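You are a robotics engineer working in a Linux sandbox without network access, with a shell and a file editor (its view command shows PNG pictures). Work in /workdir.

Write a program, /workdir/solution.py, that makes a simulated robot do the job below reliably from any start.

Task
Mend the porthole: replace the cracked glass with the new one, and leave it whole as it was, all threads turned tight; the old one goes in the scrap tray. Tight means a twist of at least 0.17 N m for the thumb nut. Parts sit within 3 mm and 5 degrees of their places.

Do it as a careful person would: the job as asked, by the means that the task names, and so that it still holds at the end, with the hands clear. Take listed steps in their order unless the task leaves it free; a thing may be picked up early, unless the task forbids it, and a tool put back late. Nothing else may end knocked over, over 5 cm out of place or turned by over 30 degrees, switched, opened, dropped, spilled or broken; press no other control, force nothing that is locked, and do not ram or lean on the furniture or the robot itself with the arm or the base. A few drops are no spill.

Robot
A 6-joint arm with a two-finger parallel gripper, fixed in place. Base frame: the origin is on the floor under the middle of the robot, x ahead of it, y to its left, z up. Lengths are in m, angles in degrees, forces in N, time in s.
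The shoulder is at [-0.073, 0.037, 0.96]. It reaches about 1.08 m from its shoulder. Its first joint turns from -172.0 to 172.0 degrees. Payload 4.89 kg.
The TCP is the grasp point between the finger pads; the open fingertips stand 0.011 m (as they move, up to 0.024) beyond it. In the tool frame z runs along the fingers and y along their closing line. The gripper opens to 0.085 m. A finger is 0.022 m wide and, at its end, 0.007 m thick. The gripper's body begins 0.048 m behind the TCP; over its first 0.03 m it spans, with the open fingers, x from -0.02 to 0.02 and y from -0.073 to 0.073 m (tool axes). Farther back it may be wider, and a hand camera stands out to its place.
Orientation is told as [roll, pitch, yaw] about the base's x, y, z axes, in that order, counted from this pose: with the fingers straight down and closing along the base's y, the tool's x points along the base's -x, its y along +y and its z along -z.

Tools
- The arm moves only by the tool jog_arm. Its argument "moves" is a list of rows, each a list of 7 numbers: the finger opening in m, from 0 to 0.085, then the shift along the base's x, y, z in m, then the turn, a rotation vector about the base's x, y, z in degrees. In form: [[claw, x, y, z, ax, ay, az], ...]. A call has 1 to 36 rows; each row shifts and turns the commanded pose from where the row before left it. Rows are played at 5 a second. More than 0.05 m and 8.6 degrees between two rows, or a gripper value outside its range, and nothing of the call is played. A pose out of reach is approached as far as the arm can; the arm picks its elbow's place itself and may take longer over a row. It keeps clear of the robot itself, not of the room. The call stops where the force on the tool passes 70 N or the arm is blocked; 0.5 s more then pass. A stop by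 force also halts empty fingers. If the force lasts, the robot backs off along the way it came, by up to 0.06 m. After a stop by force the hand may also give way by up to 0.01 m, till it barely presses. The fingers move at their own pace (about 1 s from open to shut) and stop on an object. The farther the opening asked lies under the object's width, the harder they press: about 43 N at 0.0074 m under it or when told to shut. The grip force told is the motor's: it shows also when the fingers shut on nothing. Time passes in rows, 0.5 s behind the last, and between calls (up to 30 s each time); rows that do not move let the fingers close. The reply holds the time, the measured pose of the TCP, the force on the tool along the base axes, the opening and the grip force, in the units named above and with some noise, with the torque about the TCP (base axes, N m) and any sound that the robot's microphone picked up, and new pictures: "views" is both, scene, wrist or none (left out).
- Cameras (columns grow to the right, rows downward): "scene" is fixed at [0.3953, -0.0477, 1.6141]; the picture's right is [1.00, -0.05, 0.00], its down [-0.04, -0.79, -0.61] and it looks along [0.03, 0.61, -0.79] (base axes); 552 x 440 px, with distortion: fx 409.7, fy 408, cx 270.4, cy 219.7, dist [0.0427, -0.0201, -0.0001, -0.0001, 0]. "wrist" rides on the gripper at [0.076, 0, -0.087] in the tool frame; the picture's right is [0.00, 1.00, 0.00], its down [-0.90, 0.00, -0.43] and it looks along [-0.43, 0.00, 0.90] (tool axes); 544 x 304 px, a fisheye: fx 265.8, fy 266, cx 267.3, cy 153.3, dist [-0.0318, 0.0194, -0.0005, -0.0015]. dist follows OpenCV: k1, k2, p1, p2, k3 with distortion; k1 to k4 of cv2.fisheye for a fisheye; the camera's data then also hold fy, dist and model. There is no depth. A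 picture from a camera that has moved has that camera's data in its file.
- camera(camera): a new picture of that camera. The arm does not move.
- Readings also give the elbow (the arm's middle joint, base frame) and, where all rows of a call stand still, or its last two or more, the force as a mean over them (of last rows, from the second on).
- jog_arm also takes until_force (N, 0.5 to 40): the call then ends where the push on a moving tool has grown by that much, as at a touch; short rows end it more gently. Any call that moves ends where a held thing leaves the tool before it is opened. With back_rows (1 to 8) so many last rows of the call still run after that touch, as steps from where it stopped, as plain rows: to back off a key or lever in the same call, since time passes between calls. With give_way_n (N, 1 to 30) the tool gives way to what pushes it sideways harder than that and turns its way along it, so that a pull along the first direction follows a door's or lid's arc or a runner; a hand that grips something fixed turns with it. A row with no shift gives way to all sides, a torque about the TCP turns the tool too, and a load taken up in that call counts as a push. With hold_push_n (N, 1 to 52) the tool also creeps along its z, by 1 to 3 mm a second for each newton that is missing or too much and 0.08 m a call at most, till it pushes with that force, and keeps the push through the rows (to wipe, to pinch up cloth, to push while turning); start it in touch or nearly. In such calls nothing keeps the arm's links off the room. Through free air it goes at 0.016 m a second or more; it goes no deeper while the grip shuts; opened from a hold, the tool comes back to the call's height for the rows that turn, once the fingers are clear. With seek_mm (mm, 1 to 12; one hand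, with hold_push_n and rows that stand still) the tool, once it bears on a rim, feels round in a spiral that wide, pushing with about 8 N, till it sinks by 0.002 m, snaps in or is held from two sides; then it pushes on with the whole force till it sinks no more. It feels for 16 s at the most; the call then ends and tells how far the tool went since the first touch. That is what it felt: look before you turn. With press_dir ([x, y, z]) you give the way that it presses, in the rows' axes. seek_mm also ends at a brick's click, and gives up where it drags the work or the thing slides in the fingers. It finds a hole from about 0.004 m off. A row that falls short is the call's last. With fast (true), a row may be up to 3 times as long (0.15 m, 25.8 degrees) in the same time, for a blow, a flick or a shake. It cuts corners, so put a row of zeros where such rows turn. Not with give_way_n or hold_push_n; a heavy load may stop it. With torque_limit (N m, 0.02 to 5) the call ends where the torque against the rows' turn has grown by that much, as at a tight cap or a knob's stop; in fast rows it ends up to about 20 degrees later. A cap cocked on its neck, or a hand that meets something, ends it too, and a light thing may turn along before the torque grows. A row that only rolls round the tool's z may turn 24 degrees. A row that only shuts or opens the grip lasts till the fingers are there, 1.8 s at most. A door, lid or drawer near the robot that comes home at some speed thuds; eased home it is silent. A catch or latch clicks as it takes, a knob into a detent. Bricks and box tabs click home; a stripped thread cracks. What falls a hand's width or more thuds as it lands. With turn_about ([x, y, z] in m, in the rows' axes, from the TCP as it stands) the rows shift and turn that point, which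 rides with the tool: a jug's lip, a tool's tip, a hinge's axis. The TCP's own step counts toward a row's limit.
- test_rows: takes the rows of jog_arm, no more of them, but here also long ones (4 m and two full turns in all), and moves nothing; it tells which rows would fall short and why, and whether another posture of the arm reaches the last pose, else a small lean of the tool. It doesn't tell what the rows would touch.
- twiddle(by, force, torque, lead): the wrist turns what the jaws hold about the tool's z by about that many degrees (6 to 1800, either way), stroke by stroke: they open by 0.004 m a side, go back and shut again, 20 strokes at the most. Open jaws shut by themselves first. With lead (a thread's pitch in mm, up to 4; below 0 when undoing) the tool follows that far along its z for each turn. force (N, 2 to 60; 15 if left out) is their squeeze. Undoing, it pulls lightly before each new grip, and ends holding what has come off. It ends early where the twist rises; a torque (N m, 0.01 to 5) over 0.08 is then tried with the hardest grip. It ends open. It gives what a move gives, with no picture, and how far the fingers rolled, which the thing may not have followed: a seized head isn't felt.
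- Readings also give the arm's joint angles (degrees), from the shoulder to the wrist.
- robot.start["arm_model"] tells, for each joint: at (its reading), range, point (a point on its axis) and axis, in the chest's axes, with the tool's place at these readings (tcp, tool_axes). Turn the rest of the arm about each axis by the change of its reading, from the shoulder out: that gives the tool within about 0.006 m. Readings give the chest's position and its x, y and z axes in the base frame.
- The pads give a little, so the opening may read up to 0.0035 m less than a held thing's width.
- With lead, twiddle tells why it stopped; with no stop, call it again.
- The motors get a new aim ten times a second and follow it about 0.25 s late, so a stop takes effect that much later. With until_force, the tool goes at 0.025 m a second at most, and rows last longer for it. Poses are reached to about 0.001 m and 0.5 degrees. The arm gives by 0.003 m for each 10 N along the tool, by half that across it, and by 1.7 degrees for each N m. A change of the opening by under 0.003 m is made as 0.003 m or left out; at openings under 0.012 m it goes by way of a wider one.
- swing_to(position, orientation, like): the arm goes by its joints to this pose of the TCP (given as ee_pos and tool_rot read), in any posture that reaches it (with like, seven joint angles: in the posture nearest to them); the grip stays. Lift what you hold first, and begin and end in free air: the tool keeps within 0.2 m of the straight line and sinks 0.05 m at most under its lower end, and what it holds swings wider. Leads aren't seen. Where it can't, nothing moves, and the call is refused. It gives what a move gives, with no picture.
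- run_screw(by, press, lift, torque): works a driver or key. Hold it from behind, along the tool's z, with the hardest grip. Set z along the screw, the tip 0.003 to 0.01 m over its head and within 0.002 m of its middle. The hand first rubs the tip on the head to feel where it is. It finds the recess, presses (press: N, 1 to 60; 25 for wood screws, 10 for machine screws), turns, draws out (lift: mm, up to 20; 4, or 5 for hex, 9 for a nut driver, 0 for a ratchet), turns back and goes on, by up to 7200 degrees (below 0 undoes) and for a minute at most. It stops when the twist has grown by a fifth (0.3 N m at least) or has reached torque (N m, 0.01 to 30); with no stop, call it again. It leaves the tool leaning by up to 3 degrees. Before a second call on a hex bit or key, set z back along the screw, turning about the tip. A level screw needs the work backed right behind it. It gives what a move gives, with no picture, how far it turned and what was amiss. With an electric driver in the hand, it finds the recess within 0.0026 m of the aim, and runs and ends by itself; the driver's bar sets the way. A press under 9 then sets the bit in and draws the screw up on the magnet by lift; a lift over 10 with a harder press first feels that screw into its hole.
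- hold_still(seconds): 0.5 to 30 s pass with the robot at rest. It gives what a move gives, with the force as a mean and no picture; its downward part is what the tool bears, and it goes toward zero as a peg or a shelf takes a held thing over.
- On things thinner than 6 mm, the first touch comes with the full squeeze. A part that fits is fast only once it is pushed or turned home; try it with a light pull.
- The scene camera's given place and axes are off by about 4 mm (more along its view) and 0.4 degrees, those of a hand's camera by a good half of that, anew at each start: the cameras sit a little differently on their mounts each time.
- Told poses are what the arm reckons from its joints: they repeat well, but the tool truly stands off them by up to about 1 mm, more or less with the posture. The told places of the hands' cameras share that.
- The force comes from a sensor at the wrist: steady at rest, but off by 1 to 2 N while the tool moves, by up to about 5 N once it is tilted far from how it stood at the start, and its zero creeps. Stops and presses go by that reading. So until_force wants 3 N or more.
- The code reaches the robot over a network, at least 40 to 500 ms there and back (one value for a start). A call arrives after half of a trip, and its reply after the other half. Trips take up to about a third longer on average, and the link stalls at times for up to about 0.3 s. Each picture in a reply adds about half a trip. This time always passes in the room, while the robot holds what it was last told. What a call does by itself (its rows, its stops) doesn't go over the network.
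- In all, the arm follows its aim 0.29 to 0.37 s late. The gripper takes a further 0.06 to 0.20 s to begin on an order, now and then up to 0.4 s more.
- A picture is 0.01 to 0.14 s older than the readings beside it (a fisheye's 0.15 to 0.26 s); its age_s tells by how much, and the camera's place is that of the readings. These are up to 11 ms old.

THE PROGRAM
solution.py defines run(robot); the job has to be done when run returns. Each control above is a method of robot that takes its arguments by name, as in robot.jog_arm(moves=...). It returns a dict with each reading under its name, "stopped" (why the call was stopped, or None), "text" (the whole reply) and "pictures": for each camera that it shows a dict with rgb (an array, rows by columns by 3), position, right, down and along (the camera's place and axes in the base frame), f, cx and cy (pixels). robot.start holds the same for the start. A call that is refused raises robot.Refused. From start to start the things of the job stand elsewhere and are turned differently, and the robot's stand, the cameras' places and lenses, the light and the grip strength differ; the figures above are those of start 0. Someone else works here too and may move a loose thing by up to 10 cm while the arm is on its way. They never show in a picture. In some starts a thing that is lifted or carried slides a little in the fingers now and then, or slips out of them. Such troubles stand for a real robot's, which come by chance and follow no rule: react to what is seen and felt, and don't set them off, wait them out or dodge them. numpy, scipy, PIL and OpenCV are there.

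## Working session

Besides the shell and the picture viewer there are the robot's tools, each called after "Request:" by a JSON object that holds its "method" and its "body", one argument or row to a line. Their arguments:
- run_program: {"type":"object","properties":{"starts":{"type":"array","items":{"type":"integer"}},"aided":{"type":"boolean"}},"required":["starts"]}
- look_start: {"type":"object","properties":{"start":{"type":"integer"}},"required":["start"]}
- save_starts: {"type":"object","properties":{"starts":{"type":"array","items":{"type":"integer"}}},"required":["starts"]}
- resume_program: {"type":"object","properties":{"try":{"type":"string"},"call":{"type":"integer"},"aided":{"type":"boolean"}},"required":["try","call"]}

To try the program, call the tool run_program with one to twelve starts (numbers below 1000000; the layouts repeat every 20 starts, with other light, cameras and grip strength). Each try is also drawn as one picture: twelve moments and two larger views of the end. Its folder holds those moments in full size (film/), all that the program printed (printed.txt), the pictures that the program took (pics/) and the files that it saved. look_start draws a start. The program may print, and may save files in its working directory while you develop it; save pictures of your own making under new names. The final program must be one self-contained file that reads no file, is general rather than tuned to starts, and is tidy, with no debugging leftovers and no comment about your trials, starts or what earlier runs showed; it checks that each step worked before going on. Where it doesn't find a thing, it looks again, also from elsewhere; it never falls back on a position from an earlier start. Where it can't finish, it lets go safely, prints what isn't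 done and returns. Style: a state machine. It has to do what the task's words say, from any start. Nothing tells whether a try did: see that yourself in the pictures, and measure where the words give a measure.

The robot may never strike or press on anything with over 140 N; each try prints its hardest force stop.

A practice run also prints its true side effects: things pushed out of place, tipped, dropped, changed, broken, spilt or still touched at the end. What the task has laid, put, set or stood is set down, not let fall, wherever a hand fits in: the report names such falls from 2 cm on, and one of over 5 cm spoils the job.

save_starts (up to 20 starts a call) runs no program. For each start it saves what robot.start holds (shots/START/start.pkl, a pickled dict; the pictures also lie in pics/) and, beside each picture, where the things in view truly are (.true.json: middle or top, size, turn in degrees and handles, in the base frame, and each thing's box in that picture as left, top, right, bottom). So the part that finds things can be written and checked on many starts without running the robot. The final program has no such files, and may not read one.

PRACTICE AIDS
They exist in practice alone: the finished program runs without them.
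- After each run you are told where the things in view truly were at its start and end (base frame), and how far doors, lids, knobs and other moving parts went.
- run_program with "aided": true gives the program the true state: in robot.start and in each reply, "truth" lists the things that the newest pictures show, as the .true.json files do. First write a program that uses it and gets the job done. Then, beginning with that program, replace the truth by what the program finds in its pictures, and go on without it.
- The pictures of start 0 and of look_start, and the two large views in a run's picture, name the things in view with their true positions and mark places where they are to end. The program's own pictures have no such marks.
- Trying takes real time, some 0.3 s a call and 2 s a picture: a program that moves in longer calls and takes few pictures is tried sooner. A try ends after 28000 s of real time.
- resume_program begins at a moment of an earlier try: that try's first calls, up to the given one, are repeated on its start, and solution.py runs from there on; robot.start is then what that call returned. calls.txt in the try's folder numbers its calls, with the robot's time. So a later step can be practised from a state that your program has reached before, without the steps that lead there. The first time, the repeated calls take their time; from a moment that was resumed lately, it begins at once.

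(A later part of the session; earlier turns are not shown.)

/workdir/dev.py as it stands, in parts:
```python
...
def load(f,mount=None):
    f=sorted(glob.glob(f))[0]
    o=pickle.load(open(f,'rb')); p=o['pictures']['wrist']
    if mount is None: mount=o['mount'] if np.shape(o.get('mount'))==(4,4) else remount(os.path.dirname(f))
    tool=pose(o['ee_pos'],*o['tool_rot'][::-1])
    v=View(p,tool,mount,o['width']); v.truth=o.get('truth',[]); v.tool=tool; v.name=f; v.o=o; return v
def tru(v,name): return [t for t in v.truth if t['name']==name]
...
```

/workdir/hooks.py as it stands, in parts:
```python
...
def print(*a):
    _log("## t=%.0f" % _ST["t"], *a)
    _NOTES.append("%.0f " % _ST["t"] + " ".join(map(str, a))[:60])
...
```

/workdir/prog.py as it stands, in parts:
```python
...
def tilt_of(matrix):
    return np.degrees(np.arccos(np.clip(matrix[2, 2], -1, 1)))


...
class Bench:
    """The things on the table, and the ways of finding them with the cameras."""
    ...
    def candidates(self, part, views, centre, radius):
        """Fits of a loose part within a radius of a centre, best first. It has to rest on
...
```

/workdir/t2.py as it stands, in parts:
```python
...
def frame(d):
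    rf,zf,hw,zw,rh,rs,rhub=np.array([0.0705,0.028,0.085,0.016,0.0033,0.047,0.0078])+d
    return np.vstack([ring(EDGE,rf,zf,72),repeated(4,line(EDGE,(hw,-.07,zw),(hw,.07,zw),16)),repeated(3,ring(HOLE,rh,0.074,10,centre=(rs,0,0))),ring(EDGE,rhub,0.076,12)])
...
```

```bash
cd /workdir && cat hooks.py x_lib.py x_exp2.py x_drop.py x_a.py build.sh ed.py dev.py
```

```text
# ---- development hooks (never part of the final program) ----
import pickle as _pk, builtins as _b, traceback as _tb, time as _t, sys as _sys
_LOG = open("log.txt", "w", buffering=1)
_NOTES = []
_ST = {"n": 0, "calls": 0, "truth": [], "t": 0, "seen": {}, "stop": None, "resume": None}
def _log(*a): _b.print(*a, file=_LOG)
def print(*a):
    _log("## t=%.0f" % _ST["t"], *a)
    _NOTES.append("%.0f " % _ST["t"] + " ".join(map(str, a))[:60])
def _f(T): return "[%.1f %.1f %.1f y%.1f t%.1f]" % (*(1000 * T[:3, 3]), yaw_of(T), tilt_of(T)) if T is not None else "None"
def _nuts():
    b = _ST["job"].bench
    if _ST["job"].pending is None or _ST["job"].pending.__name__ not in ("tighten_nuts", "test_nuts"): return
    ts = [min([t for t in _ST["truth"] if t["name"] == "thumb nut"], key=lambda t: np.linalg.norm(np.array(t["centre"]) - n.where[:3, 3])) for n in b.nuts]
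    _log("NUTS", ["%d z%.0f" % (t["yaw"], 1000 * t["centre"][2]) for t in ts], [round(1000 * t["centre"][2]) for t in _ST["truth"] if t["name"] in ("porthole guard", "porthole gasket")], [round(360 * x) for x in _ST["job"].spanner.turns_out.values()])
_ST["nuts"] = _nuts
_CENTRES = np.array([[0.502, 0.466], [0.531, 0.366], [0.573, 0.47], [0.708, 0.563], [0.678, 0.577], [0.473, 0.475], [0.567, 0.465], [0.481, 0.461], [0.722, 0.415], [0.623, 0.471], [0.708, 0.461], [0.533, 0.475], [0.641, 0.427], [0.465, 0.461], [0.626, 0.568], [0.637, 0.472], [0.592, 0.374], [0.616, 0.567], [0.681, 0.416], [0.511, 0.456]])
def _layout(): return int(np.linalg.norm(_CENTRES - _ST["job"].bench.frame.where[:2, 3], axis=1).argmin())
class _Robot:
    def __init__(s, r): s.r = r; s.start = r.start; s.Refused = r.Refused; s.note(r.start)
    def note(s, o):
        for t in o.get("truth") or []:
            if t["name"] == "thumb nut" or "centre" not in t: continue
            old = _ST["seen"].get(t["name"]); _ST["seen"][t["name"]] = np.array(t["centre"])
            if old is not None and np.linalg.norm(old - t["centre"]) > 0.008 and t["name"] not in ("porthole guard", "porthole bezel", "porthole gasket", "cracked glass") and "plug" not in t["name"]: _log("JUMP", t["name"], old, t["centre"])
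    def __getattr__(s, name):
        def call(**kw):
            o = getattr(s.r, name)(**kw); _ST["calls"] += 1
            if "ee_pos" in o:
                _ST["t"] = o["time"]; _ST.setdefault("tz", []).append(round(100 * o["wrist_torque"][2]))
                g = " ".join("%s=%s" % (k, v) for k, v in kw.items() if k not in ("moves", "views"))
                _log("  c%d t=%.1f n=%d %s" % (_ST["calls"], o["time"], len(kw.get("moves", [])), g), o["ee_pos"], o["tool_rot"], "F", o["ft_force"], "Tz", o["wrist_torque"][2], "w", o["width"], o["grip_force"], "q7", o["joint angles"][6], (o["stopped"] or "")[:50], *[l for l in o["text"].split("\n") if "sound" in l or "heard" in l])
            if o.get("pictures"):
                if o.get("truth"): _ST["truth"] = o["truth"]; s.note(o); _ST["nuts"]()
                o["mount"] = _ST["job"].arm.mount
                _pk.dump(o, open("%03d.pkl" % _ST["n"], "wb")); _log("  pic", _ST["n"]); _ST["n"] += 1
            return o
        return call
_NAMES = {"cracked glass": "cracked glass", "new glass": "glass", "gasket": "porthole gasket", "bezel": "porthole bezel", "guard": "porthole guard", "frame": "porthole frame", "scrap tray": "scrap tray", "board": "porthole parts board"}
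def _true(thing, T):
    c = [t for t in _ST["truth"] if t["name"] == _NAMES.get(thing.name, "thumb nut")]
    if not c or T is None: return ""
    def mid(t): return np.array(t["centre"]) - (polar(0.01175, t["yaw"] + 90) if thing.name in ("bezel", "guard") else 0)
    t = min(c, key=lambda t: np.linalg.norm(mid(t) - T[:3, 3]))
    return "err %s tilt %s" % (np.round(1000 * (apply(T, (0, 0, t["size"][2] / 2)) - mid(t)), 1).tolist(), t["tilt"])
def _wrap(cls, name, after):
    f = getattr(cls, name)
    def g(self, *a, **k):
        r = f(self, *a, **k); _log(name.upper(), after(self, r, *a)); return r
    g.__name__ = name; setattr(cls, name, g)
_wrap(Bench, "spot", lambda s, r, th, v, c, rad: "%s r=%.2f %s %.2f %s" % (th.name, rad, _f(r[0]), r[1], _true(th, r[0])))
_wrap(Bench, "candidates", lambda s, r, p, v, c, rad: "%s r=%.2f " % (p.name, rad) + " ".join("%s %.2f" % (_f(w), a) for w, a in r[:3]))
_wrap(Bench, "locate", lambda s, r, p: "%s %s %s" % (p.name, _f(p.where), _true(p, p.where)))
_wrap(Bench, "calibrate", lambda s, r: "%s %s %s" % (np.round(s.arm.mount[:3, 3] * 1000, 1), _f(s.frame.where), _true(s.frame, s.frame.where)))
_wrap(Bench, "survey", lambda s, r: _pk.dump((s.spots[0, 0], s.bare, s.unknown), open("map%d.pk" % s.surveys, "wb")))
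_wrap(Handler, "lower", lambda s, r, g, b: "%s %.1f" % (s.held.name, 1000 * r))
_wrap(Handler, "choose", lambda s, r, *a: _f(r))
def _sight(self, view, f=Handler.sight_grip):
    a = self.grip; f(self, view)
    _log("SIGHT_GRIP", self.held.name, _f(a), _true(self.held, view.hand @ a), "->", _f(self.grip), _true(self.held, view.hand @ self.grip))
Handler.sight_grip = _sight
_wrap(Handler, "drag", lambda s, r, p: p.name)
_wrap(Bench, "changes", lambda s, r: "")
def _strain(self, nut, angle, limit, f=Spanner.strain):
    _ST["tz"] = []; r = f(self, nut, angle, limit)
    _log("STRAIN", nut.name, angle, "idle %.2f most %.2f:" % (self.idle, r), *_ST["tz"]); return r
Spanner.strain = _strain
TIME_LIMIT = 2100
def _snapshot(job, name):
    b = job.bench; things = [b.frame, b.tray, b.board, *b.parts]
    return dict(state=name, where=[t.where for t in things], parts=[(p.fitted, p.seat, p.holder is b.tray) for p in b.parts], mount=job.arm.mount, aim=job.arm.aim, opening=job.arm.opening,
                maps=(b.spots, b.bare, b.unknown, b.surveys), turns=[job.spanner.turns_out[n] for n in b.nuts], left=len(job.to_remove))
def _restore(job, d):
    b = job.bench
    for t, w in zip([b.frame, b.tray, b.board, *b.parts], d["where"]): t.where = w
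    for p, (f, s, h) in zip(b.parts, d["parts"]): p.fitted, p.seat, p.holder = f, s, b.tray if h else b.frame
    job.arm.mount, job.arm.aim, job.arm.opening = d["mount"], d["aim"], d["opening"]
    b.spots, b.bare, b.unknown, b.surveys = d["maps"]
    for n, t in zip(b.nuts, d["turns"]): job.spanner.turns_out[n] = t
    job.to_remove = job.to_remove[3 - d["left"]:]
    return getattr(job, d["state"])
def _state(name):
    f = getattr(Job, name)
    def g(self):
        _log("== STATE", name, "t=%.0f call %d" % (_ST["t"], _ST["calls"]))
        if name != "recover" and _ST["calls"]: _pk.dump(_snapshot(self, name), open("state%d.pk" % _ST["calls"], "wb"))
        if name == _ST["stop"]: return None
        return f(self)
    g.__name__ = name; setattr(Job, name, g)
for _n in [n for n in vars(Job) if n.startswith(("find_", "remove_", "scrap_", "fit_", "tighten_", "test_", "recover"))]: _state(_n)
def run(robot):
    if _ST["resume"]: robot.start["pictures"] = _pk.load(open(_ST["resume"].rsplit("/", 1)[0] + "/001.pkl", "rb"))["pictures"]
    job = _ST["job"] = Job(_Robot(robot))
    try: job.run(_restore(job, _pk.load(open(_ST["resume"], "rb"))) if _ST["resume"] else job.find_porthole)
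    except Exception: _log(_tb.format_exc()); _NOTES.append(_tb.format_exc()[-400:])
    _b.print("cpu %.0f" % _t.process_time(), len(_NOTES), "notes;", _NOTES[-1])
def _nuts(job, tag):
    job.arm.opening = WIDE
    job.bench.check(job.bench.frame)
    out = []
    for n in job.bench.nuts:
        t = min([t for t in _ST["truth"] if t["name"] == "thumb nut"], key=lambda t: np.linalg.norm(np.array(t["centre"]) - n.where[:3, 3]))
        out.append("%d z%.0f" % (t["yaw"], 1000 * t["centre"][2]))
    _log("NUTS", tag, out, [(t["name"][9:], t["centre"][2], t["tilt"]) for t in _ST["truth"] if t["name"] in ("porthole guard", "porthole gasket", "porthole bezel")])
def _prof(job, nut, total, step, wrist, limit=9):
    sp, arm = job.spanner, job.arm
    sp.go_to(nut, wrist); arm.set_fingers(nut.squeeze); out = []
    for _ in range(int(abs(total / step))):
        sp.stroke(nut, np.sign(total) * step); tz = arm.reading["wrist_torque"][2]; out.append("%d" % round(100 * tz))
        if abs(tz) > limit: break
    _log("PROF", nut.name, total, " ".join(out))
def _nuts(job, tag):
    job.arm.opening = WIDE
    job.bench.check(job.bench.frame)
    out = []
    for n in job.bench.nuts:
        t = min([t for t in _ST["truth"] if t["name"] == "thumb nut"], key=lambda t: np.linalg.norm(np.array(t["centre"]) - n.where[:3, 3]))
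        out.append("%d z%.0f" % (t["yaw"], 1000 * t["centre"][2]))
    _log("NUTS", tag, out, [(t["name"][9:], t["centre"][2], t["tilt"]) for t in _ST["truth"] if t["name"] in ("porthole guard", "porthole gasket", "porthole bezel")])
def _prof(job, nut, total, step, wrist, limit=9):
    sp, arm = job.spanner, job.arm
    sp.go_to(nut, wrist); arm.set_fingers(nut.squeeze); out = []
    for _ in range(int(abs(total / step))):
        sp.stroke(nut, np.sign(total) * step); tz = arm.reading["wrist_torque"][2]; out.append("%d" % round(100 * tz))
        if abs(tz) > limit: break
    _log("PROF", nut.name, total, " ".join(out))

def _turn(job, nut, angle):
    sp = job.spanner
    sp.go_to(nut, 160 if angle > 0 else -160); sp.stroke(nut, angle); sp.let_go()
def _break(job, tag):
    for nut in job.bench.nuts:
        _prof(job, nut, 20, 5, 0); _prof(job, nut, -35, 5, job.arm.wrist) if False else None
        out = []
        for _ in range(7):
            job.spanner.stroke(nut, -5); out.append(round(100 * job.arm.reading["wrist_torque"][2]))
        _log("PROF fwd", out); job.spanner.let_go()
    _nuts(job, tag)
def _offset(job, lead):
    sp, nuts = job.spanner, job.bench.nuts
    _nuts(job, "start")
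    for nut in nuts: _turn(job, nut, 200)
    _turn(job, nuts[0], -lead)
    for nut in nuts: _turn(job, nut, -80)
    _nuts(job, "offset")
    for total in (-40, -40, -40, -40, -30):
        for nut in nuts:
            _prof(job, nut, total, 5, -60); sp.let_go()
        _nuts(job, "round")
    _break(job, "end")
def _B(job):
    sp, nuts = job.spanner, job.bench.nuts
    _nuts(job, "start")
    for nut in nuts: _turn(job, nut, 210)
    _nuts(job, "loose")
    _turn(job, nuts[0], -150)
    _prof(job, nuts[0], -200, 5, -150); sp.let_go(); _nuts(job, "one")
    for nut in nuts[1:]:
        _prof(job, nut, -250, 5, -150); sp.let_go(); _nuts(job, "next")
    _break(job, "end")
def _C(job):
    sp, nuts, arm = job.spanner, job.bench.nuts, job.arm
    _nuts(job, "start")
    for spin in (137, 250):
        nut = nuts[0]
        sp.undo(nut); _log("PROF undone")
        arm.move(raised(arm.aim, 0.006), step=0.004)
        arm.roll_wrist(-160 + spin * 0.2)
        arm.feel(raised(arm.aim, -0.016), 4, 0.0015)
        sp.turns_out[nut] = 20.0; count = -arm.wrist
        sp.turns_out[nut] = THREAD
        _log("PROF catches", sp.catches(nut)); count += arm.wrist
        while sp.turns_out[nut] > 0.55:
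            sp.swing_back(-WRIST_LIMIT); w = arm.wrist
            sp.stroke(nut, -min(2 * WRIST_LIMIT, 360 * (sp.turns_out[nut] - 0.45)), torque_limit=0.3); count += arm.wrist - w
        sp.let_go(); _log("PROF count", count); _nuts(job, "down")
        _prof(job, nut, -300, 5, -160); sp.let_go(); _nuts(job, "in")
        sp.turns_out[nut] = 0.0
    _break(job, "end")
def _exp(job):
    key = {(0.502, 0.466): _B, (0.531, 0.366): _C, (0.573, 0.47): lambda j: _offset(j, 50), (0.623, 0.471): lambda j: _offset(j, -50), (0.641, 0.427): lambda j: _offset(j, 25)}
    key[min(key, key=lambda k: np.linalg.norm(job.bench.frame.where[:2, 3] - k))](job)
Job.find_new_glass = _exp

import os as _os
_RNG = np.random.default_rng(int.from_bytes(_os.urandom(4), "little"))
_DROPS = {}
def _carry(self, goal, f=Handler.carry):
    job = _ST["job"]; part = self.held; key = (part.name, job.pending.__name__[:3])
    chance = _CHANCE(part)
    if _DROPS.get(key, 0) >= _MOST or _RNG.random() > chance: return f(self, goal)
    arm = self.arm; play = arm.play
    def cut(rows, **k):
        arm.play = play
        n = int(_RNG.integers(0, len(rows))); _DROPS[key] = _DROPS.get(key, 0) + 1
        for r in rows[n:]: r[0] = min(WIDE, part.width + 0.008)
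        arm.opening = min(WIDE, part.width + 0.008)
        play(rows[:n + 2], **k); _log("DROP", part.name, n, len(rows), _f(arm.hand @ self.grip))
        raise Dropped("let fall on purpose")
    arm.play = cut
    try: f(self, goal)
    finally: arm.play = play
Handler.carry = _carry
def _final(self, f=Job.finish):
    self.pending, p = self.test_nuts, self.pending
    try: self.free_hand(); self.bench.check(self.bench.frame)
    except Exception: pass
    self.pending = p; f(self)
Job.finish = _final

import os as _os
_RNG = np.random.default_rng(int.from_bytes(_os.urandom(4), "little"))
_DROPS = {}
def _carry(self, goal, f=Handler.carry):
    job = _ST["job"]; part = self.held; key = (part.name, job.pending.__name__[:3])
    chance = _CHANCE(part)
    if _DROPS.get(key, 0) >= _MOST or _RNG.random() > chance: return f(self, goal)
    arm = self.arm; play = arm.play
    def cut(rows, **k):
        arm.play = play
        n = int(_RNG.integers(0, len(rows))); _DROPS[key] = _DROPS.get(key, 0) + 1
        for r in rows[n:]: r[0] = min(WIDE, part.width + 0.008)
        arm.opening = min(WIDE, part.width + 0.008)
        play(rows[:n + 2], **k); _log("DROP", part.name, n, len(rows), _f(arm.hand @ self.grip))
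        raise Dropped("let fall on purpose")
    arm.play = cut
    try: f(self, goal)
    finally: arm.play = play
Handler.carry = _carry
def _final(self, f=Job.finish):
    self.pending, p = self.test_nuts, self.pending
    try: self.free_hand(); self.bench.check(self.bench.frame)
    except Exception: pass
    self.pending = p; f(self)
Job.finish = _final

def _truth_locate(self, part, f=Bench.locate):
    if not isinstance(part, Nut) or not _ST.get("loop"): return f(self, part)
    def find():
        c = [t for t in _ST["truth"] if t["name"] == "thumb nut" and all(np.linalg.norm(apply(n.where, (0, 0, .007)) - t["centre"]) > 0.008 for n in self.nuts if n is not part)]
        return c[0] if c else None
    last = part.where[:3, 3]; first = _ST["n"]
    views = self.views_of(last, 0.1, (-50, 50)); t = find()
    if t is None: self.survey(); t = find()
    if t is None: _log("LOST"); raise RuntimeError("lost")
    c = np.array(t["centre"])
    if np.linalg.norm((c - last)[:2]) > 0.03: views = self.views_of(c, 0.1, (-50, 50))
    near = np.abs(apply(np.linalg.inv(self.frame.where), c)[:2]).max() < 0.105; k = _ST["n"]
    if near: views = views + [self.arm.look(*self.travel(self.frame.where @ hand)) for _, hand in self.album]
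    seeds = np.array([pose(c, b, t["tilt"]) @ pose((0, 0, -0.007)) for b in range(0, 360, 5)])
    def prior(P): return np.exp(-((P[:, :3, 3] + 0.007 * P[:, :3, 2] - c) ** 2).sum(1) / 0.002 ** 2 - ((np.degrees(np.arccos(P[:, 2, 2].clip(-1, 1))) - t["tilt"]) / 6) ** 2)
    where = seeds[rough_match(part.marks, seeds, views, 1).argmax()]
    if 3 < t["tilt"] < 177: where = refine(part.marks, where, views, FREE / 4)[0]
    _log("SAMPLE", part.name, c, t["tilt"], near, _f(where), "%.2f" % agreement(part.marks, where, views))
    b = self; _pk.dump(dict(snap=_snapshot(_ST["job"], "x"), nut=b.nuts.index(part), truth=t, where=where, first=first, k=k, near=near, album=_ST["album"]), open("sample%03d.pk" % first, "wb"))
    part.where = turned_like(where, part.where, 0)
Bench.locate = _truth_locate
def _remember(self, views, f=Bench.remember): _ST["album"] = _ST["n"] - 4; f(self, views)
Bench.remember = _remember
def _loop(self):
    bench, handler, arm = self.bench, self.handler, self.arm
    _ST["loop"] = True
    nuts = bench.nuts[:3 - len(self.to_remove)]; nut = _ST.setdefault("nut", nuts[0])
    if not self.put_aside(nut): return self.remove_guard
    nut = _ST["nut"] = nuts[int(_RNG.integers(len(nuts)))]
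    bench.look_at(nut); handler.take(nut)
    here = arm.aim[:3, 3]; seat = (bench.frame.where @ nut.seat)[:3, 3]
    for _ in range(50):
        p = seat + (here - seat) * _RNG.random() + polar(0.015 * _RNG.random(), 360 * _RNG.random())
        if np.abs(apply(np.linalg.inv(bench.frame.where), p)[:2]).max() < 0.08: break
    handler.carry(pose(p, yaw_of(arm.aim)))
    way = polar(0.006, 360 * _RNG.random()); arm.opening = 0.033
    arm.play([[0.033, way[0], way[1], 0, 0, 0, 0]] * 2); _log("DROP", nut.name, _f(arm.hand @ handler.grip))
    raise Dropped("let fall on purpose")
def _rg(self, f=Job.remove_guard):
    return _loop(self) if _layout() in _LOOPS else f(self)
_rg.__name__ = "remove_guard"; Job.remove_guard = _rg
def _rn(self, f=Job.remove_nuts):
    return self.remove_guard if 3 - len(self.to_remove) >= _LOOPS.get(_layout(), 9) else f(self)
_rn.__name__ = "remove_nuts"; Job.remove_nuts = _rn

_MOST = 3
_LOOPS = {14: 1, 15: 2, 16: 3, 17: 3}
def _CHANCE(part): return 0.0 if _layout() not in (6, 7, 8, 9) or isinstance(part, Nut) else 0.7
def _tn(self, f=Job.tighten_nuts):
    if _layout() in (4, 5) and not _ST.get("led"):
        _ST["led"] = True
        self.spanner.loosen(self.bench.nuts[1], 60 if _layout() == 4 else 150)
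    return f(self)
_tn.__name__ = "tighten_nuts"; Job.tighten_nuts = _tn
cd /workdir; cat src/*.py > prog.py; cat prog.py hooks.py $1 > solution.py; python3 -c "import ast;ast.parse(open('solution.py').read())"; python3 -m pyflakes prog.py 2>/dev/null; wc -l prog.py
def sub(f,a,b,n=1):
    s=open(f).read(); assert s.count(a)>=1,(f,a); open(f,'w').write(s.replace(a,b) if n==0 else s.replace(a,b,n))
def between_(f,a,b,new):
    s=open(f).read(); i=s.index(a); j=s.index(b,i+1); open(f,'w').write(s[:i]+new+s[j:])
A,B,C,D,E,F=['src/'+x for x in('a_vision.py','b_things.py','c_arm.py','d_find.py','e_hand.py','f_job.py')]
import os,pickle,glob,sys,time,numpy as np,cv2
np.set_printoptions(precision=4,suppress=True,linewidth=170)
for f in sorted(glob.glob('/workdir/src/*.py')): exec(compile(open(f).read(),f,'exec'))
def remount(d):
    """calibrates the rigid mount for an old run from its pictures 1..5"""
    key='/workdir/v/mnt_'+d.strip('/').replace('/','_')+'.npy'
    if os.path.exists(key): return np.load(key)
    os_=[pickle.load(open(f,'rb')) for f in sorted(glob.glob(d+'/00[1-5]*.pkl'))]
    H=[pose(o['ee_pos'],*o['tool_rot'][::-1]) for o in os_]
    M0=np.linalg.inv(H[0])@told_camera(os_[0]['pictures']['wrist'])
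    vs=[View(o['pictures']['wrist'],h,M0,o['width']) for o,h in zip(os_,H)]
    t=[t for t in os_[1]['truth'] if t['name']=='porthole frame'][0]; T0=pose([*t['centre'][:2],0.74],t['yaw']+90)
    def place(x):
        for v in vs: v.camera=v.hand@nudged(M0,x[:6])
        return nudged(T0,np.array([x[6],x[7],0,0,0,x[8]]))
    x=adjust(Frame.assembled,place,vs,np.r_[[.003]*3,[.006]*3,.003,.003,.03],(7,6,5,4,3,2,2,1.5,1.5))
    print('remount',d,np.round(x*1000,1),'%.2f'%agreement(Frame.assembled,place(x),vs))
    M=nudged(M0,x[:6]); np.save(key,M); return M
def load(f,mount=None):
    f=sorted(glob.glob(f))[0]
    o=pickle.load(open(f,'rb')); p=o['pictures']['wrist']
    if mount is None: mount=o['mount'] if np.shape(o.get('mount'))==(4,4) else remount(os.path.dirname(f))
    tool=pose(o['ee_pos'],*o['tool_rot'][::-1])
    v=View(p,tool,mount,o['width']); v.truth=o.get('truth',[]); v.tool=tool; v.name=f; v.o=o; return v
def tru(v,name): return [t for t in v.truth if t['name']==name]
def draw(v,items=(),sc=2,mask=True,crop=None):
    im=cv2.resize(np.clip(v.rgb[:,:,::-1]*(110/v.rgb.mean()),0,255).astype(np.uint8),None,fx=sc,fy=sc,interpolation=cv2.INTER_CUBIC)
    if mask:
        cs,_=cv2.findContours(cv2.resize(v.clear,None,fx=sc,fy=sc).astype(np.uint8),cv2.RETR_LIST,cv2.CHAIN_APPROX_SIMPLE); cv2.drawContours(im,cs,-1,(255,255,0),1)
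    for marks,T in items:
        px,n,fa=(a[0] for a in cast(marks,T[None],v))
        for p,k,f in zip(px,marks[:,12],fa):
            if f: cv2.circle(im,tuple(np.round(((p+.5)*sc-.5)*16).astype(int)),20,[(255,0,255),(0,0,255),(255,0,0),(255,255,255)][min(3,int(k))],-1,cv2.LINE_AA,4)
    if crop is not None:
        c=(v.project(np.array(crop[0],float))*sc).astype(int); h=crop[1]*sc
        im=cv2.getRectSubPix(im,(2*h,2*h),(float(c[0]),float(c[1])))
    return im
def mont(ims,cols,out='v/a.png'):
    H=max(i.shape[0] for i in ims);W=max(i.shape[1] for i in ims)
    ims=[cv2.copyMakeBorder(i,0,H-i.shape[0],0,W-i.shape[1],0) for i in ims]
    while len(ims)%cols: ims.append(ims[0]*0)
    cv2.imwrite(out,np.vstack([np.hstack(ims[i:i+cols]) for i in range(0,len(ims),cols)]))
def tpose(t,z=None):
    c=np.array(t['centre'],float); y=t['yaw']+90
    if t['name'] in('porthole bezel','porthole guard'): c=c-polar(0.01175,y)
    if z is not None: c[2]=z
    return pose(c,y)
from scipy.optimize import least_squares
def dims(make,d0,T0,vs,sp=(.003,.003,.0005,.01,.01,.03),reaches=(4,3,2,2,1.5),ds=0.002):
    d0=np.array(d0); sp=np.r_[sp,[ds]*len(d0)]; x=np.zeros(len(sp))
    place=lambda x:(nudged(T0,x[:6]),make(*(d0+x[6:])))
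    for reach in reaches:
        T,M=place(x*sp); M=np.c_[M,np.arange(len(M))]; F=[trace(M,T,v,reach) for v in vs]
        def res(x):
            T,M=place(x*sp)
            return np.r_[np.concatenate([((v.project(apply(T,M[o[:,13].astype(int),:3]))-p)*n).sum(1)*np.sqrt(s) for v,(o,p,n,s) in zip(vs,F)]),x*0.3]
        x=least_squares(res,x,loss='cauchy',f_scale=0.25*reach,max_nfev=6).x
    T,M=place(x*sp); print(vs[0].name[5:].ljust(36),np.round((x*sp)[:6]*1000,1),np.round(1000*(d0+(x*sp)[6:]),1),'%.2f'%agreement(M,T,vs)); return M,T
```

```bash
cd /workdir && ls runs/018_start244 | grep -v pkl | grep -v '^state' | head -20; cat runs/018_start244/printed.txt | head; grep -n "STRAIN\|NUTS\|== STATE t" runs/018_start244/log.txt | cut -c1-170 | head -90
```

```text
calls.txt
film
film.png
log.txt
map1.pk
map2.pk
pics
printed.txt
solution.py
cpu 46 5 notes; 1813 Done: the porthole has its new glass and is tight; the old g
476:== STATE tighten_nuts t=963 call 297
487:STRAIN first nut -35 idle 0.01 most 0.03: 4 4 4 4 4 4 4
500:STRAIN second nut -35 idle 0.02 most 0.04: 2 6 3 4 5 4 3
513:STRAIN third nut -35 idle 0.02 most 0.03: 4 4 4 5 5 5 5
517:NUTS ['-123 z808', '-54 z808', '-123 z808'] [783, 806] [94, 154, 95]
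530:STRAIN first nut -35 idle 0.02 most 0.04: 4 4 5 4 6 4 4
543:STRAIN second nut -35 idle 0.02 most 0.04: 6 2 4 4 5 2 2
556:STRAIN third nut -35 idle 0.03 most 0.04: 3 2 3 5 7 5 4
560:NUTS ['-158 z808', '-89 z808', '-158 z808'] [783, 806] [59, 119, 60]
573:STRAIN first nut -35 idle 0.01 most 0.06: 7 5 3 4 5 4 3
586:STRAIN second nut -35 idle 0.02 most 0.04: 3 5 6 5 5 5 3
599:STRAIN third nut -35 idle 0.03 most 0.02: 4 4 2 5 3 5 4
603:NUTS ['166 z808', '-124 z808', '167 z807'] [783, 806] [25, 84, 25]
616:STRAIN first nut -35 idle 0.03 most 0.03: 5 6 4 6 4 5 6
629:STRAIN second nut -35 idle 0.02 most 0.07: 4 3 5 3 4 9 6
640:STRAIN third nut -35 idle 0.01 most 0.39: 1 7 8 25 40
644:NUTS ['132 z807', '-159 z808', '147 z807'] [783, 806] [0, 49, 1]
657:STRAIN first nut -35 idle 0.01 most 0.10: 11 3 6 6 8 9 10
670:STRAIN second nut -35 idle 0.01 most 0.08: 4 4 5 4 7 7 9
681:STRAIN third nut -35 idle 0.01 most 0.32: 20 22 14 23 33
685:NUTS ['100 z807', '166 z807', '145 z807'] [783, 806] [0, 14, 0]
696:STRAIN first nut -35 idle 0.03 most 0.40: 13 13 13 30 43
705:STRAIN second nut -35 idle 0.02 most 0.43: 13 30 45
717:STRAIN third nut -35 idle 0.03 most 0.30: 4 15 20 25 24 33
720:== STATE test_nuts t=1262 call 507
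728:STRAIN first nut 20 idle 0.03 most 0.19: -5 -14 -16 -13
732:STRAIN first nut -60 idle 0.03 most 0.41: 21 24 44
742:STRAIN second nut 20 idle 0.02 most 0.04: -2 -2 0 -1
750:STRAIN second nut -60 idle 0.02 most 0.39: 4 9 7 11 8 26 41
758:STRAIN third nut 20 idle 0.03 most 0.21: 8 -18
760:STRAIN third nut -60 idle 0.03 most 0.32: 35
764:NUTS ['87 z807', '163 z807', '116 z807'] [783, 806] [6, 0, 6]
780:== STATE tighten_nuts t=1334 call 556
791:STRAIN first nut -35 idle 0.02 most 0.10: 4 4 5 12 8 6 7
804:STRAIN second nut -35 idle 0.01 most 0.22: 6 20 23 8 11 13 16
816:STRAIN third nut -35 idle 0.01 most 0.36: 4 7 9 8 10 37
820:NUTS ['113 z807', '138 z807', '148 z807'] [783, 806] [41, 0, 47]
832:STRAIN first nut -35 idle 0.02 most 0.33: 6 11 15 17 21 35
843:STRAIN second nut -35 idle 0.01 most 0.34: 13 21 30 30 35
854:STRAIN third nut -35 idle 0.02 most 0.38: 20 19 4 21 40
857:== STATE test_nuts t=1429 call 623
863:STRAIN first nut 20 idle 0.02 most 0.20: 3 -18
865:STRAIN first nut -60 idle 0.02 most 0.41: 43
873:STRAIN second nut 20 idle 0.02 most 0.31: 2 -29
875:STRAIN second nut -60 idle 0.02 most 0.35: 37
885:STRAIN third nut 20 idle 0.03 most 0.06: -3 -2 -2 -1
895:STRAIN third nut -60 idle 0.03 most 0.32: 9 10 11 20 26 21 9 22 35
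899:NUTS ['87 z807', '121 z807', '146 z807'] [783, 806] [17, 6, 0]
915:== STATE tighten_nuts t=1500 call 670
926:STRAIN first nut -35 idle 0.02 most 0.21: 5 9 14 23 5 8 9
939:STRAIN second nut -35 idle 0.03 most 0.20: 4 6 7 20 23 15 7
952:STRAIN third nut -35 idle 0.03 most 0.25: 26 15 11 15 28 14 15
956:NUTS ['114 z807', '163 z807', '133 z807'] [783, 806] [52, 41, 0]
968:STRAIN first nut -35 idle 0.02 most 0.33: 7 12 11 17 30 35
977:STRAIN second nut -35 idle 0.02 most 0.34: 3 21 36
988:STRAIN third nut -35 idle 0.01 most 0.33: 7 23 27 30 34
991:== STATE test_nuts t=1595 call 736
999:STRAIN first nut 20 idle 0.02 most 0.17: -6 -9 -15 -12
1003:STRAIN first nut -60 idle 0.02 most 0.44: 20 25 46
1013:STRAIN second nut 20 idle 0.02 most 0.04: 0 -1 0 -2
1021:STRAIN second nut -60 idle 0.02 most 0.32: 6 4 7 10 6 21 34
1029:STRAIN third nut 20 idle 0.02 most 0.21: -9 -19
1031:STRAIN third nut -60 idle 0.02 most 0.34: 36
1035:NUTS ['88 z807', '162 z807', '116 z807'] [783, 806] [29, 12, 6]
1051:== STATE tighten_nuts t=1669 call 785
1062:STRAIN first nut -35 idle 0.03 most 0.21: 4 7 5 24 4 4 8
1071:STRAIN second nut -35 idle 0.04 most 0.32: 8 26 36
1084:STRAIN third nut -35 idle 0.03 most 0.35: 10 12 15 25 25 31 38
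1088:NUTS ['113 z807', '162 z807', '106 z807'] [783, 806] [64, 0, 41]
1099:STRAIN first nut -35 idle 0.02 most 0.32: 13 19 18 24 34
1112:STRAIN second nut -35 idle 0.02 most 0.29: 3 19 31 12 15 20 23
1120:STRAIN third nut -35 idle 0.02 most 0.34: 25 36
1123:== STATE test_nuts t=1759 call 847
1131:STRAIN first nut 20 idle 0.03 most 0.19: -11 -1 -16 -14
1135:STRAIN first nut -60 idle 0.03 most 0.42: 17 29 45
1145:STRAIN second nut 20 idle 0.02 most 0.19: -11 -13 -13 -17
1153:STRAIN second nut -60 idle 0.02 most 0.32: 27 15 13 18 28 30 34
1160:STRAIN third nut 20 idle 0.02 most 0.19: -17
1163:STRAIN third nut -60 idle 0.02 most 0.42: 25 44
1169:NUTS ['88 z807', '130 z807', '107 z807'] [783, 806] [46, 0, 27]
```

```bash
cd /workdir && tail -25 runs/018_start248/log.txt | cut -c1-220; cat runs/018_start248/printed.txt | tail -5; grep -h "twiddle" -r runs/003*/calls.txt runs/007_start2/calls.txt | head -20
```

```text
  c232 t=753.6 n=20 until_force=9 [0.673, 0.4479, 0.8615] [-11.3, -15.5, 5.2] F [-0.7, 0.4, -2.1] Tz -0.02 w 0.06 39.0 q7 26.4 
CHOOSE [547.0 519.8 761.5 y3.6 t0.1]
  c234 t=762.6 n=17 until_force=7.954646632580191 [0.5468, 0.52, 0.7917] [-0.1, 0.0, 3.6] F [-0.1, -0.5, -0.4] Tz -0.03 w 0.06 39.0 q7 32.5 
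  c235 t=767.9 n=24 until_force=4 [0.5474, 0.5204, 0.7616] [0.0, 0.0, 3.6] F [0.2, 0.0, 1.6] Tz -0.05 w 0.06 38.9 q7 32.5 stopped in row 23: the force on the tool changed b
LOWER bezel 0.1
  c236 t=769.4 n=1  [0.5474, 0.5205, 0.7616] [0.0, 0.0, 3.6] F [0.2, 0.4, 1.2] Tz -0.03 w 0.0725 0.0 q7 32.5 
  c237 t=770.9 n=3  [0.5474, 0.5197, 0.7968] [0.1, -0.1, 3.6] F [-0.7, 0.1, 0.7] Tz -0.06 w 0.0725 0.0 q7 32.4 
== STATE fit_bezel t=771 call 237
  c238 t=773.3 n=8  [0.5456, 0.5196, 0.8403] [0.0, 0.1, -14.0] F [0.1, 0.7, 0.8] Tz -0.01 w 0.0852 0.0 q7 50.1 
  pic 85
  c239 t=777.7 n=17  [0.5456, 0.5198, 0.8401] [0.2, 0.0, 85.9] F [0.0, -0.1, 1.0] Tz -0.04 w 0.0852 0.1 q7 -49.9 
  pic 86
CANDIDATES bezel r=0.04 [545.0 520.2 740.1 y3.9 t0.0] 0.83 [545.0 520.2 740.1 y3.9 t0.0] 0.83 [545.0 520.2 740.1 y123.9 t0.0] 0.83
LOCATE bezel [545.0 520.2 740.1 y3.9 t0.0] err [-0.2, 0.1, 0.6] tilt 0
== STATE fit_gasket t=778 call 239
  c240 t=783.1 n=16  [0.6204, 0.5233, 1.0195] [0.0, 18.2, 0.1] F [-1.0, 0.8, 0.5] Tz -0.03 w 0.0852 0.0 q7 28.7 
  pic 87
  c241 t=785.3 n=6  [0.7024, 0.3917, 1.0202] [0.0, 18.2, 0.1] F [-1.2, 0.8, 1.1] Tz -0.01 w 0.0852 0.1 q7 18.2 
  pic 88
  c242 t=787.7 n=7  [0.7023, 0.192, 1.0202] [0.0, 18.2, 0.1] F [-0.7, 1.2, 1.2] Tz -0.01 w 0.0852 0.0 q7 4.2 
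  pic 89
SPOT frame r=0.01 [720.3 415.9 740.0 y10.5 t0.0] 0.72 err [-0.7, 0.9, 0.5] tilt 0
SPOT scrap tray r=0.01 [665.5 609.8 740.0 y8.0 t0.0] 0.77 
SPOT board r=0.01 [674.3 180.4 740.0 y0.0 t0.0] 0.85 err [-0.7, 0.4, -0.0] tilt 0
SURVEY None
25 118.9 s twiddle
28 185.6 s twiddle
31 233.9 s twiddle
35 83.2 s twiddle
49 134.9 s twiddle
63 173.0 s twiddle
```

```bash
cd /workdir && free -g && nproc && cat > t9.py <<'E'
from dev import *
import resource
d='runs/018_start248/'
vs=[load(d+'%03d.pkl'%i) for i in (87,88,89)]
s=pickle.load(open(d+'state239.pk','rb'))
class A: pass
b=Bench(A())
for t,w in zip([b.frame,b.tray,b.board,*b.parts],s['where']): t.where=w
for p,(f,se,h) in zip(b.parts,s['parts']): p.fitted,p.seat,p.holder=f,se,b.tray if h else b.frame
b.spots,b.bare,b.unknown,b.surveys=s['maps']
t=time.time()
r=b.candidates(b.gasket,vs,b.frame.where[:3,3],0.42)
print(time.time()-t,resource.getrusage(resource.RUSAGE_SELF).ru_maxrss/1e3)
for w,a in r: print(w[:3,3],tilt_of(w),a)
print(tru(vs[1],'porthole gasket'))
E
python3 t9.py; tail -3 runs/018_start248/calls.txt; cat runs/018_start248/printed.txt
```

```text
               total        used        free      shared  buff/cache   available
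Mem:               3           0           3           0           0           3
Swap:              0           0           0
2
3.7458324432373047 462.852
[0.6805 0.4416 0.7754] 19.389891250272736 0.7458269401727703
[0.6806 0.4415 0.7756] 19.419437102837477 0.7431744940433929
[0.6428 0.6472 0.7836] 40.80627567114973 0.33324210733888204
[0.6592 0.6441 0.7617] 44.29558417006487 0.22375628958182098
[0.6309 0.6427 0.7751] 4.517745487845102e-06 0.17525467723371432
[0.6347 0.6346 0.7821] 45.93654962891864 0.1175232572663637
[{'name': 'porthole gasket', 'centre': [0.68, 0.442, 0.779], 'size': [0.058, 0.058, 0.008], 'yaw': -87.0, 'tilt': 19, 'foot_top_z': [0.762, 0.797]}]
240 783.1 s jog_arm
241 785.3 s jog_arm
242 787.7 s jog_arm
```

```bash
cd /workdir && for s in 245 246 247 249; do echo "=== $s"; grep "^##\|^DROP\|^DRAG" runs/018_start$s/log.txt | cut -c1-110 | head -22; done
```

```text
=== 245
## t=80 find new glass: the new glass is not to be found
## t=143 find new glass: the new glass is not to be found
## t=210 find new glass: the new glass is not to be found
## t=273 find new glass: the new glass is not to be found
## t=714 fit new glass: the fingers did not close on the new glass
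## t=835 fit new glass: the hand finds no room for the new glass
DRAG new glass
## t=941 fit new glass: the new glass cannot be taken where it lies
DRAG new glass
## t=967 fit new glass: the hand finds no room for the new glass
DRAG new glass
## t=993 fit new glass: the hand finds no room for the new glass
DRAG new glass
## t=1019 fit new glass: the new glass cannot be taken where it lies
DRAG new glass
## t=1045 fit new glass: the hand finds no room for the new glass
DRAG new glass
## t=1071 fit new glass: the hand finds no room for the new glass
DRAG new glass
## t=1097 fit new glass: the new glass cannot be taken where it lies
DRAG new glass
## t=1124 fit new glass: the hand finds no room for the new glass
=== 246
DROP bezel 19 20 [429.8 601.0 774.7 y5.5 t0.1]
## t=402 remove bezel: let fall on purpose
DROP cracked glass 14 19 [616.9 637.1 778.6 y-2.1 t0.1]
## t=440 scrap old glass: let fall on purpose
DRAG cracked glass
## t=592 scrap old glass: the hand finds no room for the cracked glass
DRAG cracked glass
## t=717 scrap old glass: the hand finds no room for the cracked glass
DRAG cracked glass
## t=843 scrap old glass: the cracked glass cannot be taken where it lies
DRAG cracked glass
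## t=966 scrap old glass: the hand finds no room for the cracked glass
DRAG cracked glass
## t=1093 scrap old glass: the hand finds no room for the cracked glass
DRAG cracked glass
## t=1221 scrap old glass: the cracked glass cannot be taken where it lies
DRAG cracked glass
## t=1356 scrap old glass: the hand finds no room for the cracked glass
DRAG cracked glass
## t=1490 scrap old glass: the hand finds no room for the cracked glass
DRAG cracked glass
## t=1614 scrap old glass: the cracked glass cannot be taken where it lies
=== 247
DROP guard 3 19 [442.9 432.9 816.0 y1.5 t0.1]
## t=339 remove guard: let fall on purpose
DROP cracked glass 4 19 [501.4 514.4 778.8 y1.6 t0.1]
## t=447 scrap old glass: let fall on purpose
## t=470 scrap old glass: the fingers did not close on the cracked glass
DROP cracked glass 3 14 [511.8 557.3 780.8 y75.0 t4.6]
## t=499 scrap old glass: let fall on purpose
## t=596 scrap old glass: the fingers did not close on the cracked glass
## t=709 scrap old glass: the fingers did not close on the cracked glass
DRAG cracked glass
## t=814 scrap old glass: the cracked glass cannot be taken where it lies
## t=912 scrap old glass: the fingers did not close on the cracked glass
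## t=1016 scrap old glass: the fingers did not close on the cracked glass
DRAG cracked glass
## t=1124 scrap old glass: the cracked glass cannot be taken where it lies
DRAG cracked glass
## t=1251 scrap old glass: the hand finds no room for the cracked glass
## t=1350 scrap old glass: the fingers did not close on the cracked glass
DRAG cracked glass
## t=1481 scrap old glass: the cracked glass cannot be taken where it lies
## t=1583 scrap old glass: the fingers did not close on the cracked glass
## t=1700 scrap old glass: the fingers did not close on the cracked glass
=== 249
DROP guard 14 19 [486.0 405.2 767.4 y-10.1 t0.1]
## t=362 remove guard: let fall on purpose
DROP guard 3 6 [464.9 394.9 772.6 y-8.3 t3.1]
## t=398 remove guard: let fall on purpose
DROP bezel 8 21 [537.8 533.1 824.3 y-10.0 t0.1]
## t=470 remove bezel: let fall on purpose
DROP bezel 3 10 [493.8 558.9 790.4 y-19.2 t5.0]
## t=499 remove bezel: let fall on purpose
DROP bezel 5 12 [478.0 571.2 779.2 y-4.1 t10.9]
## t=529 remove bezel: let fall on purpose
DROP cracked glass 9 24 [608.2 561.3 816.1 y-2.7 t0.2]
## t=650 scrap old glass: let fall on purpose
## t=700 scrap old glass: the held part slipped out of the fingers
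DRAG gasket
## t=830 fit gasket: the hand finds no room for the gasket
DRAG gasket
## t=923 fit gasket: the hand finds no room for the gasket
DRAG gasket
## t=1029 fit gasket: the gasket cannot be taken where it lies
## t=1145 fit gasket: the gasket is no longer between the fingers
DRAG gasket
## t=1256 fit gasket: the hand finds no room for the gasket
```

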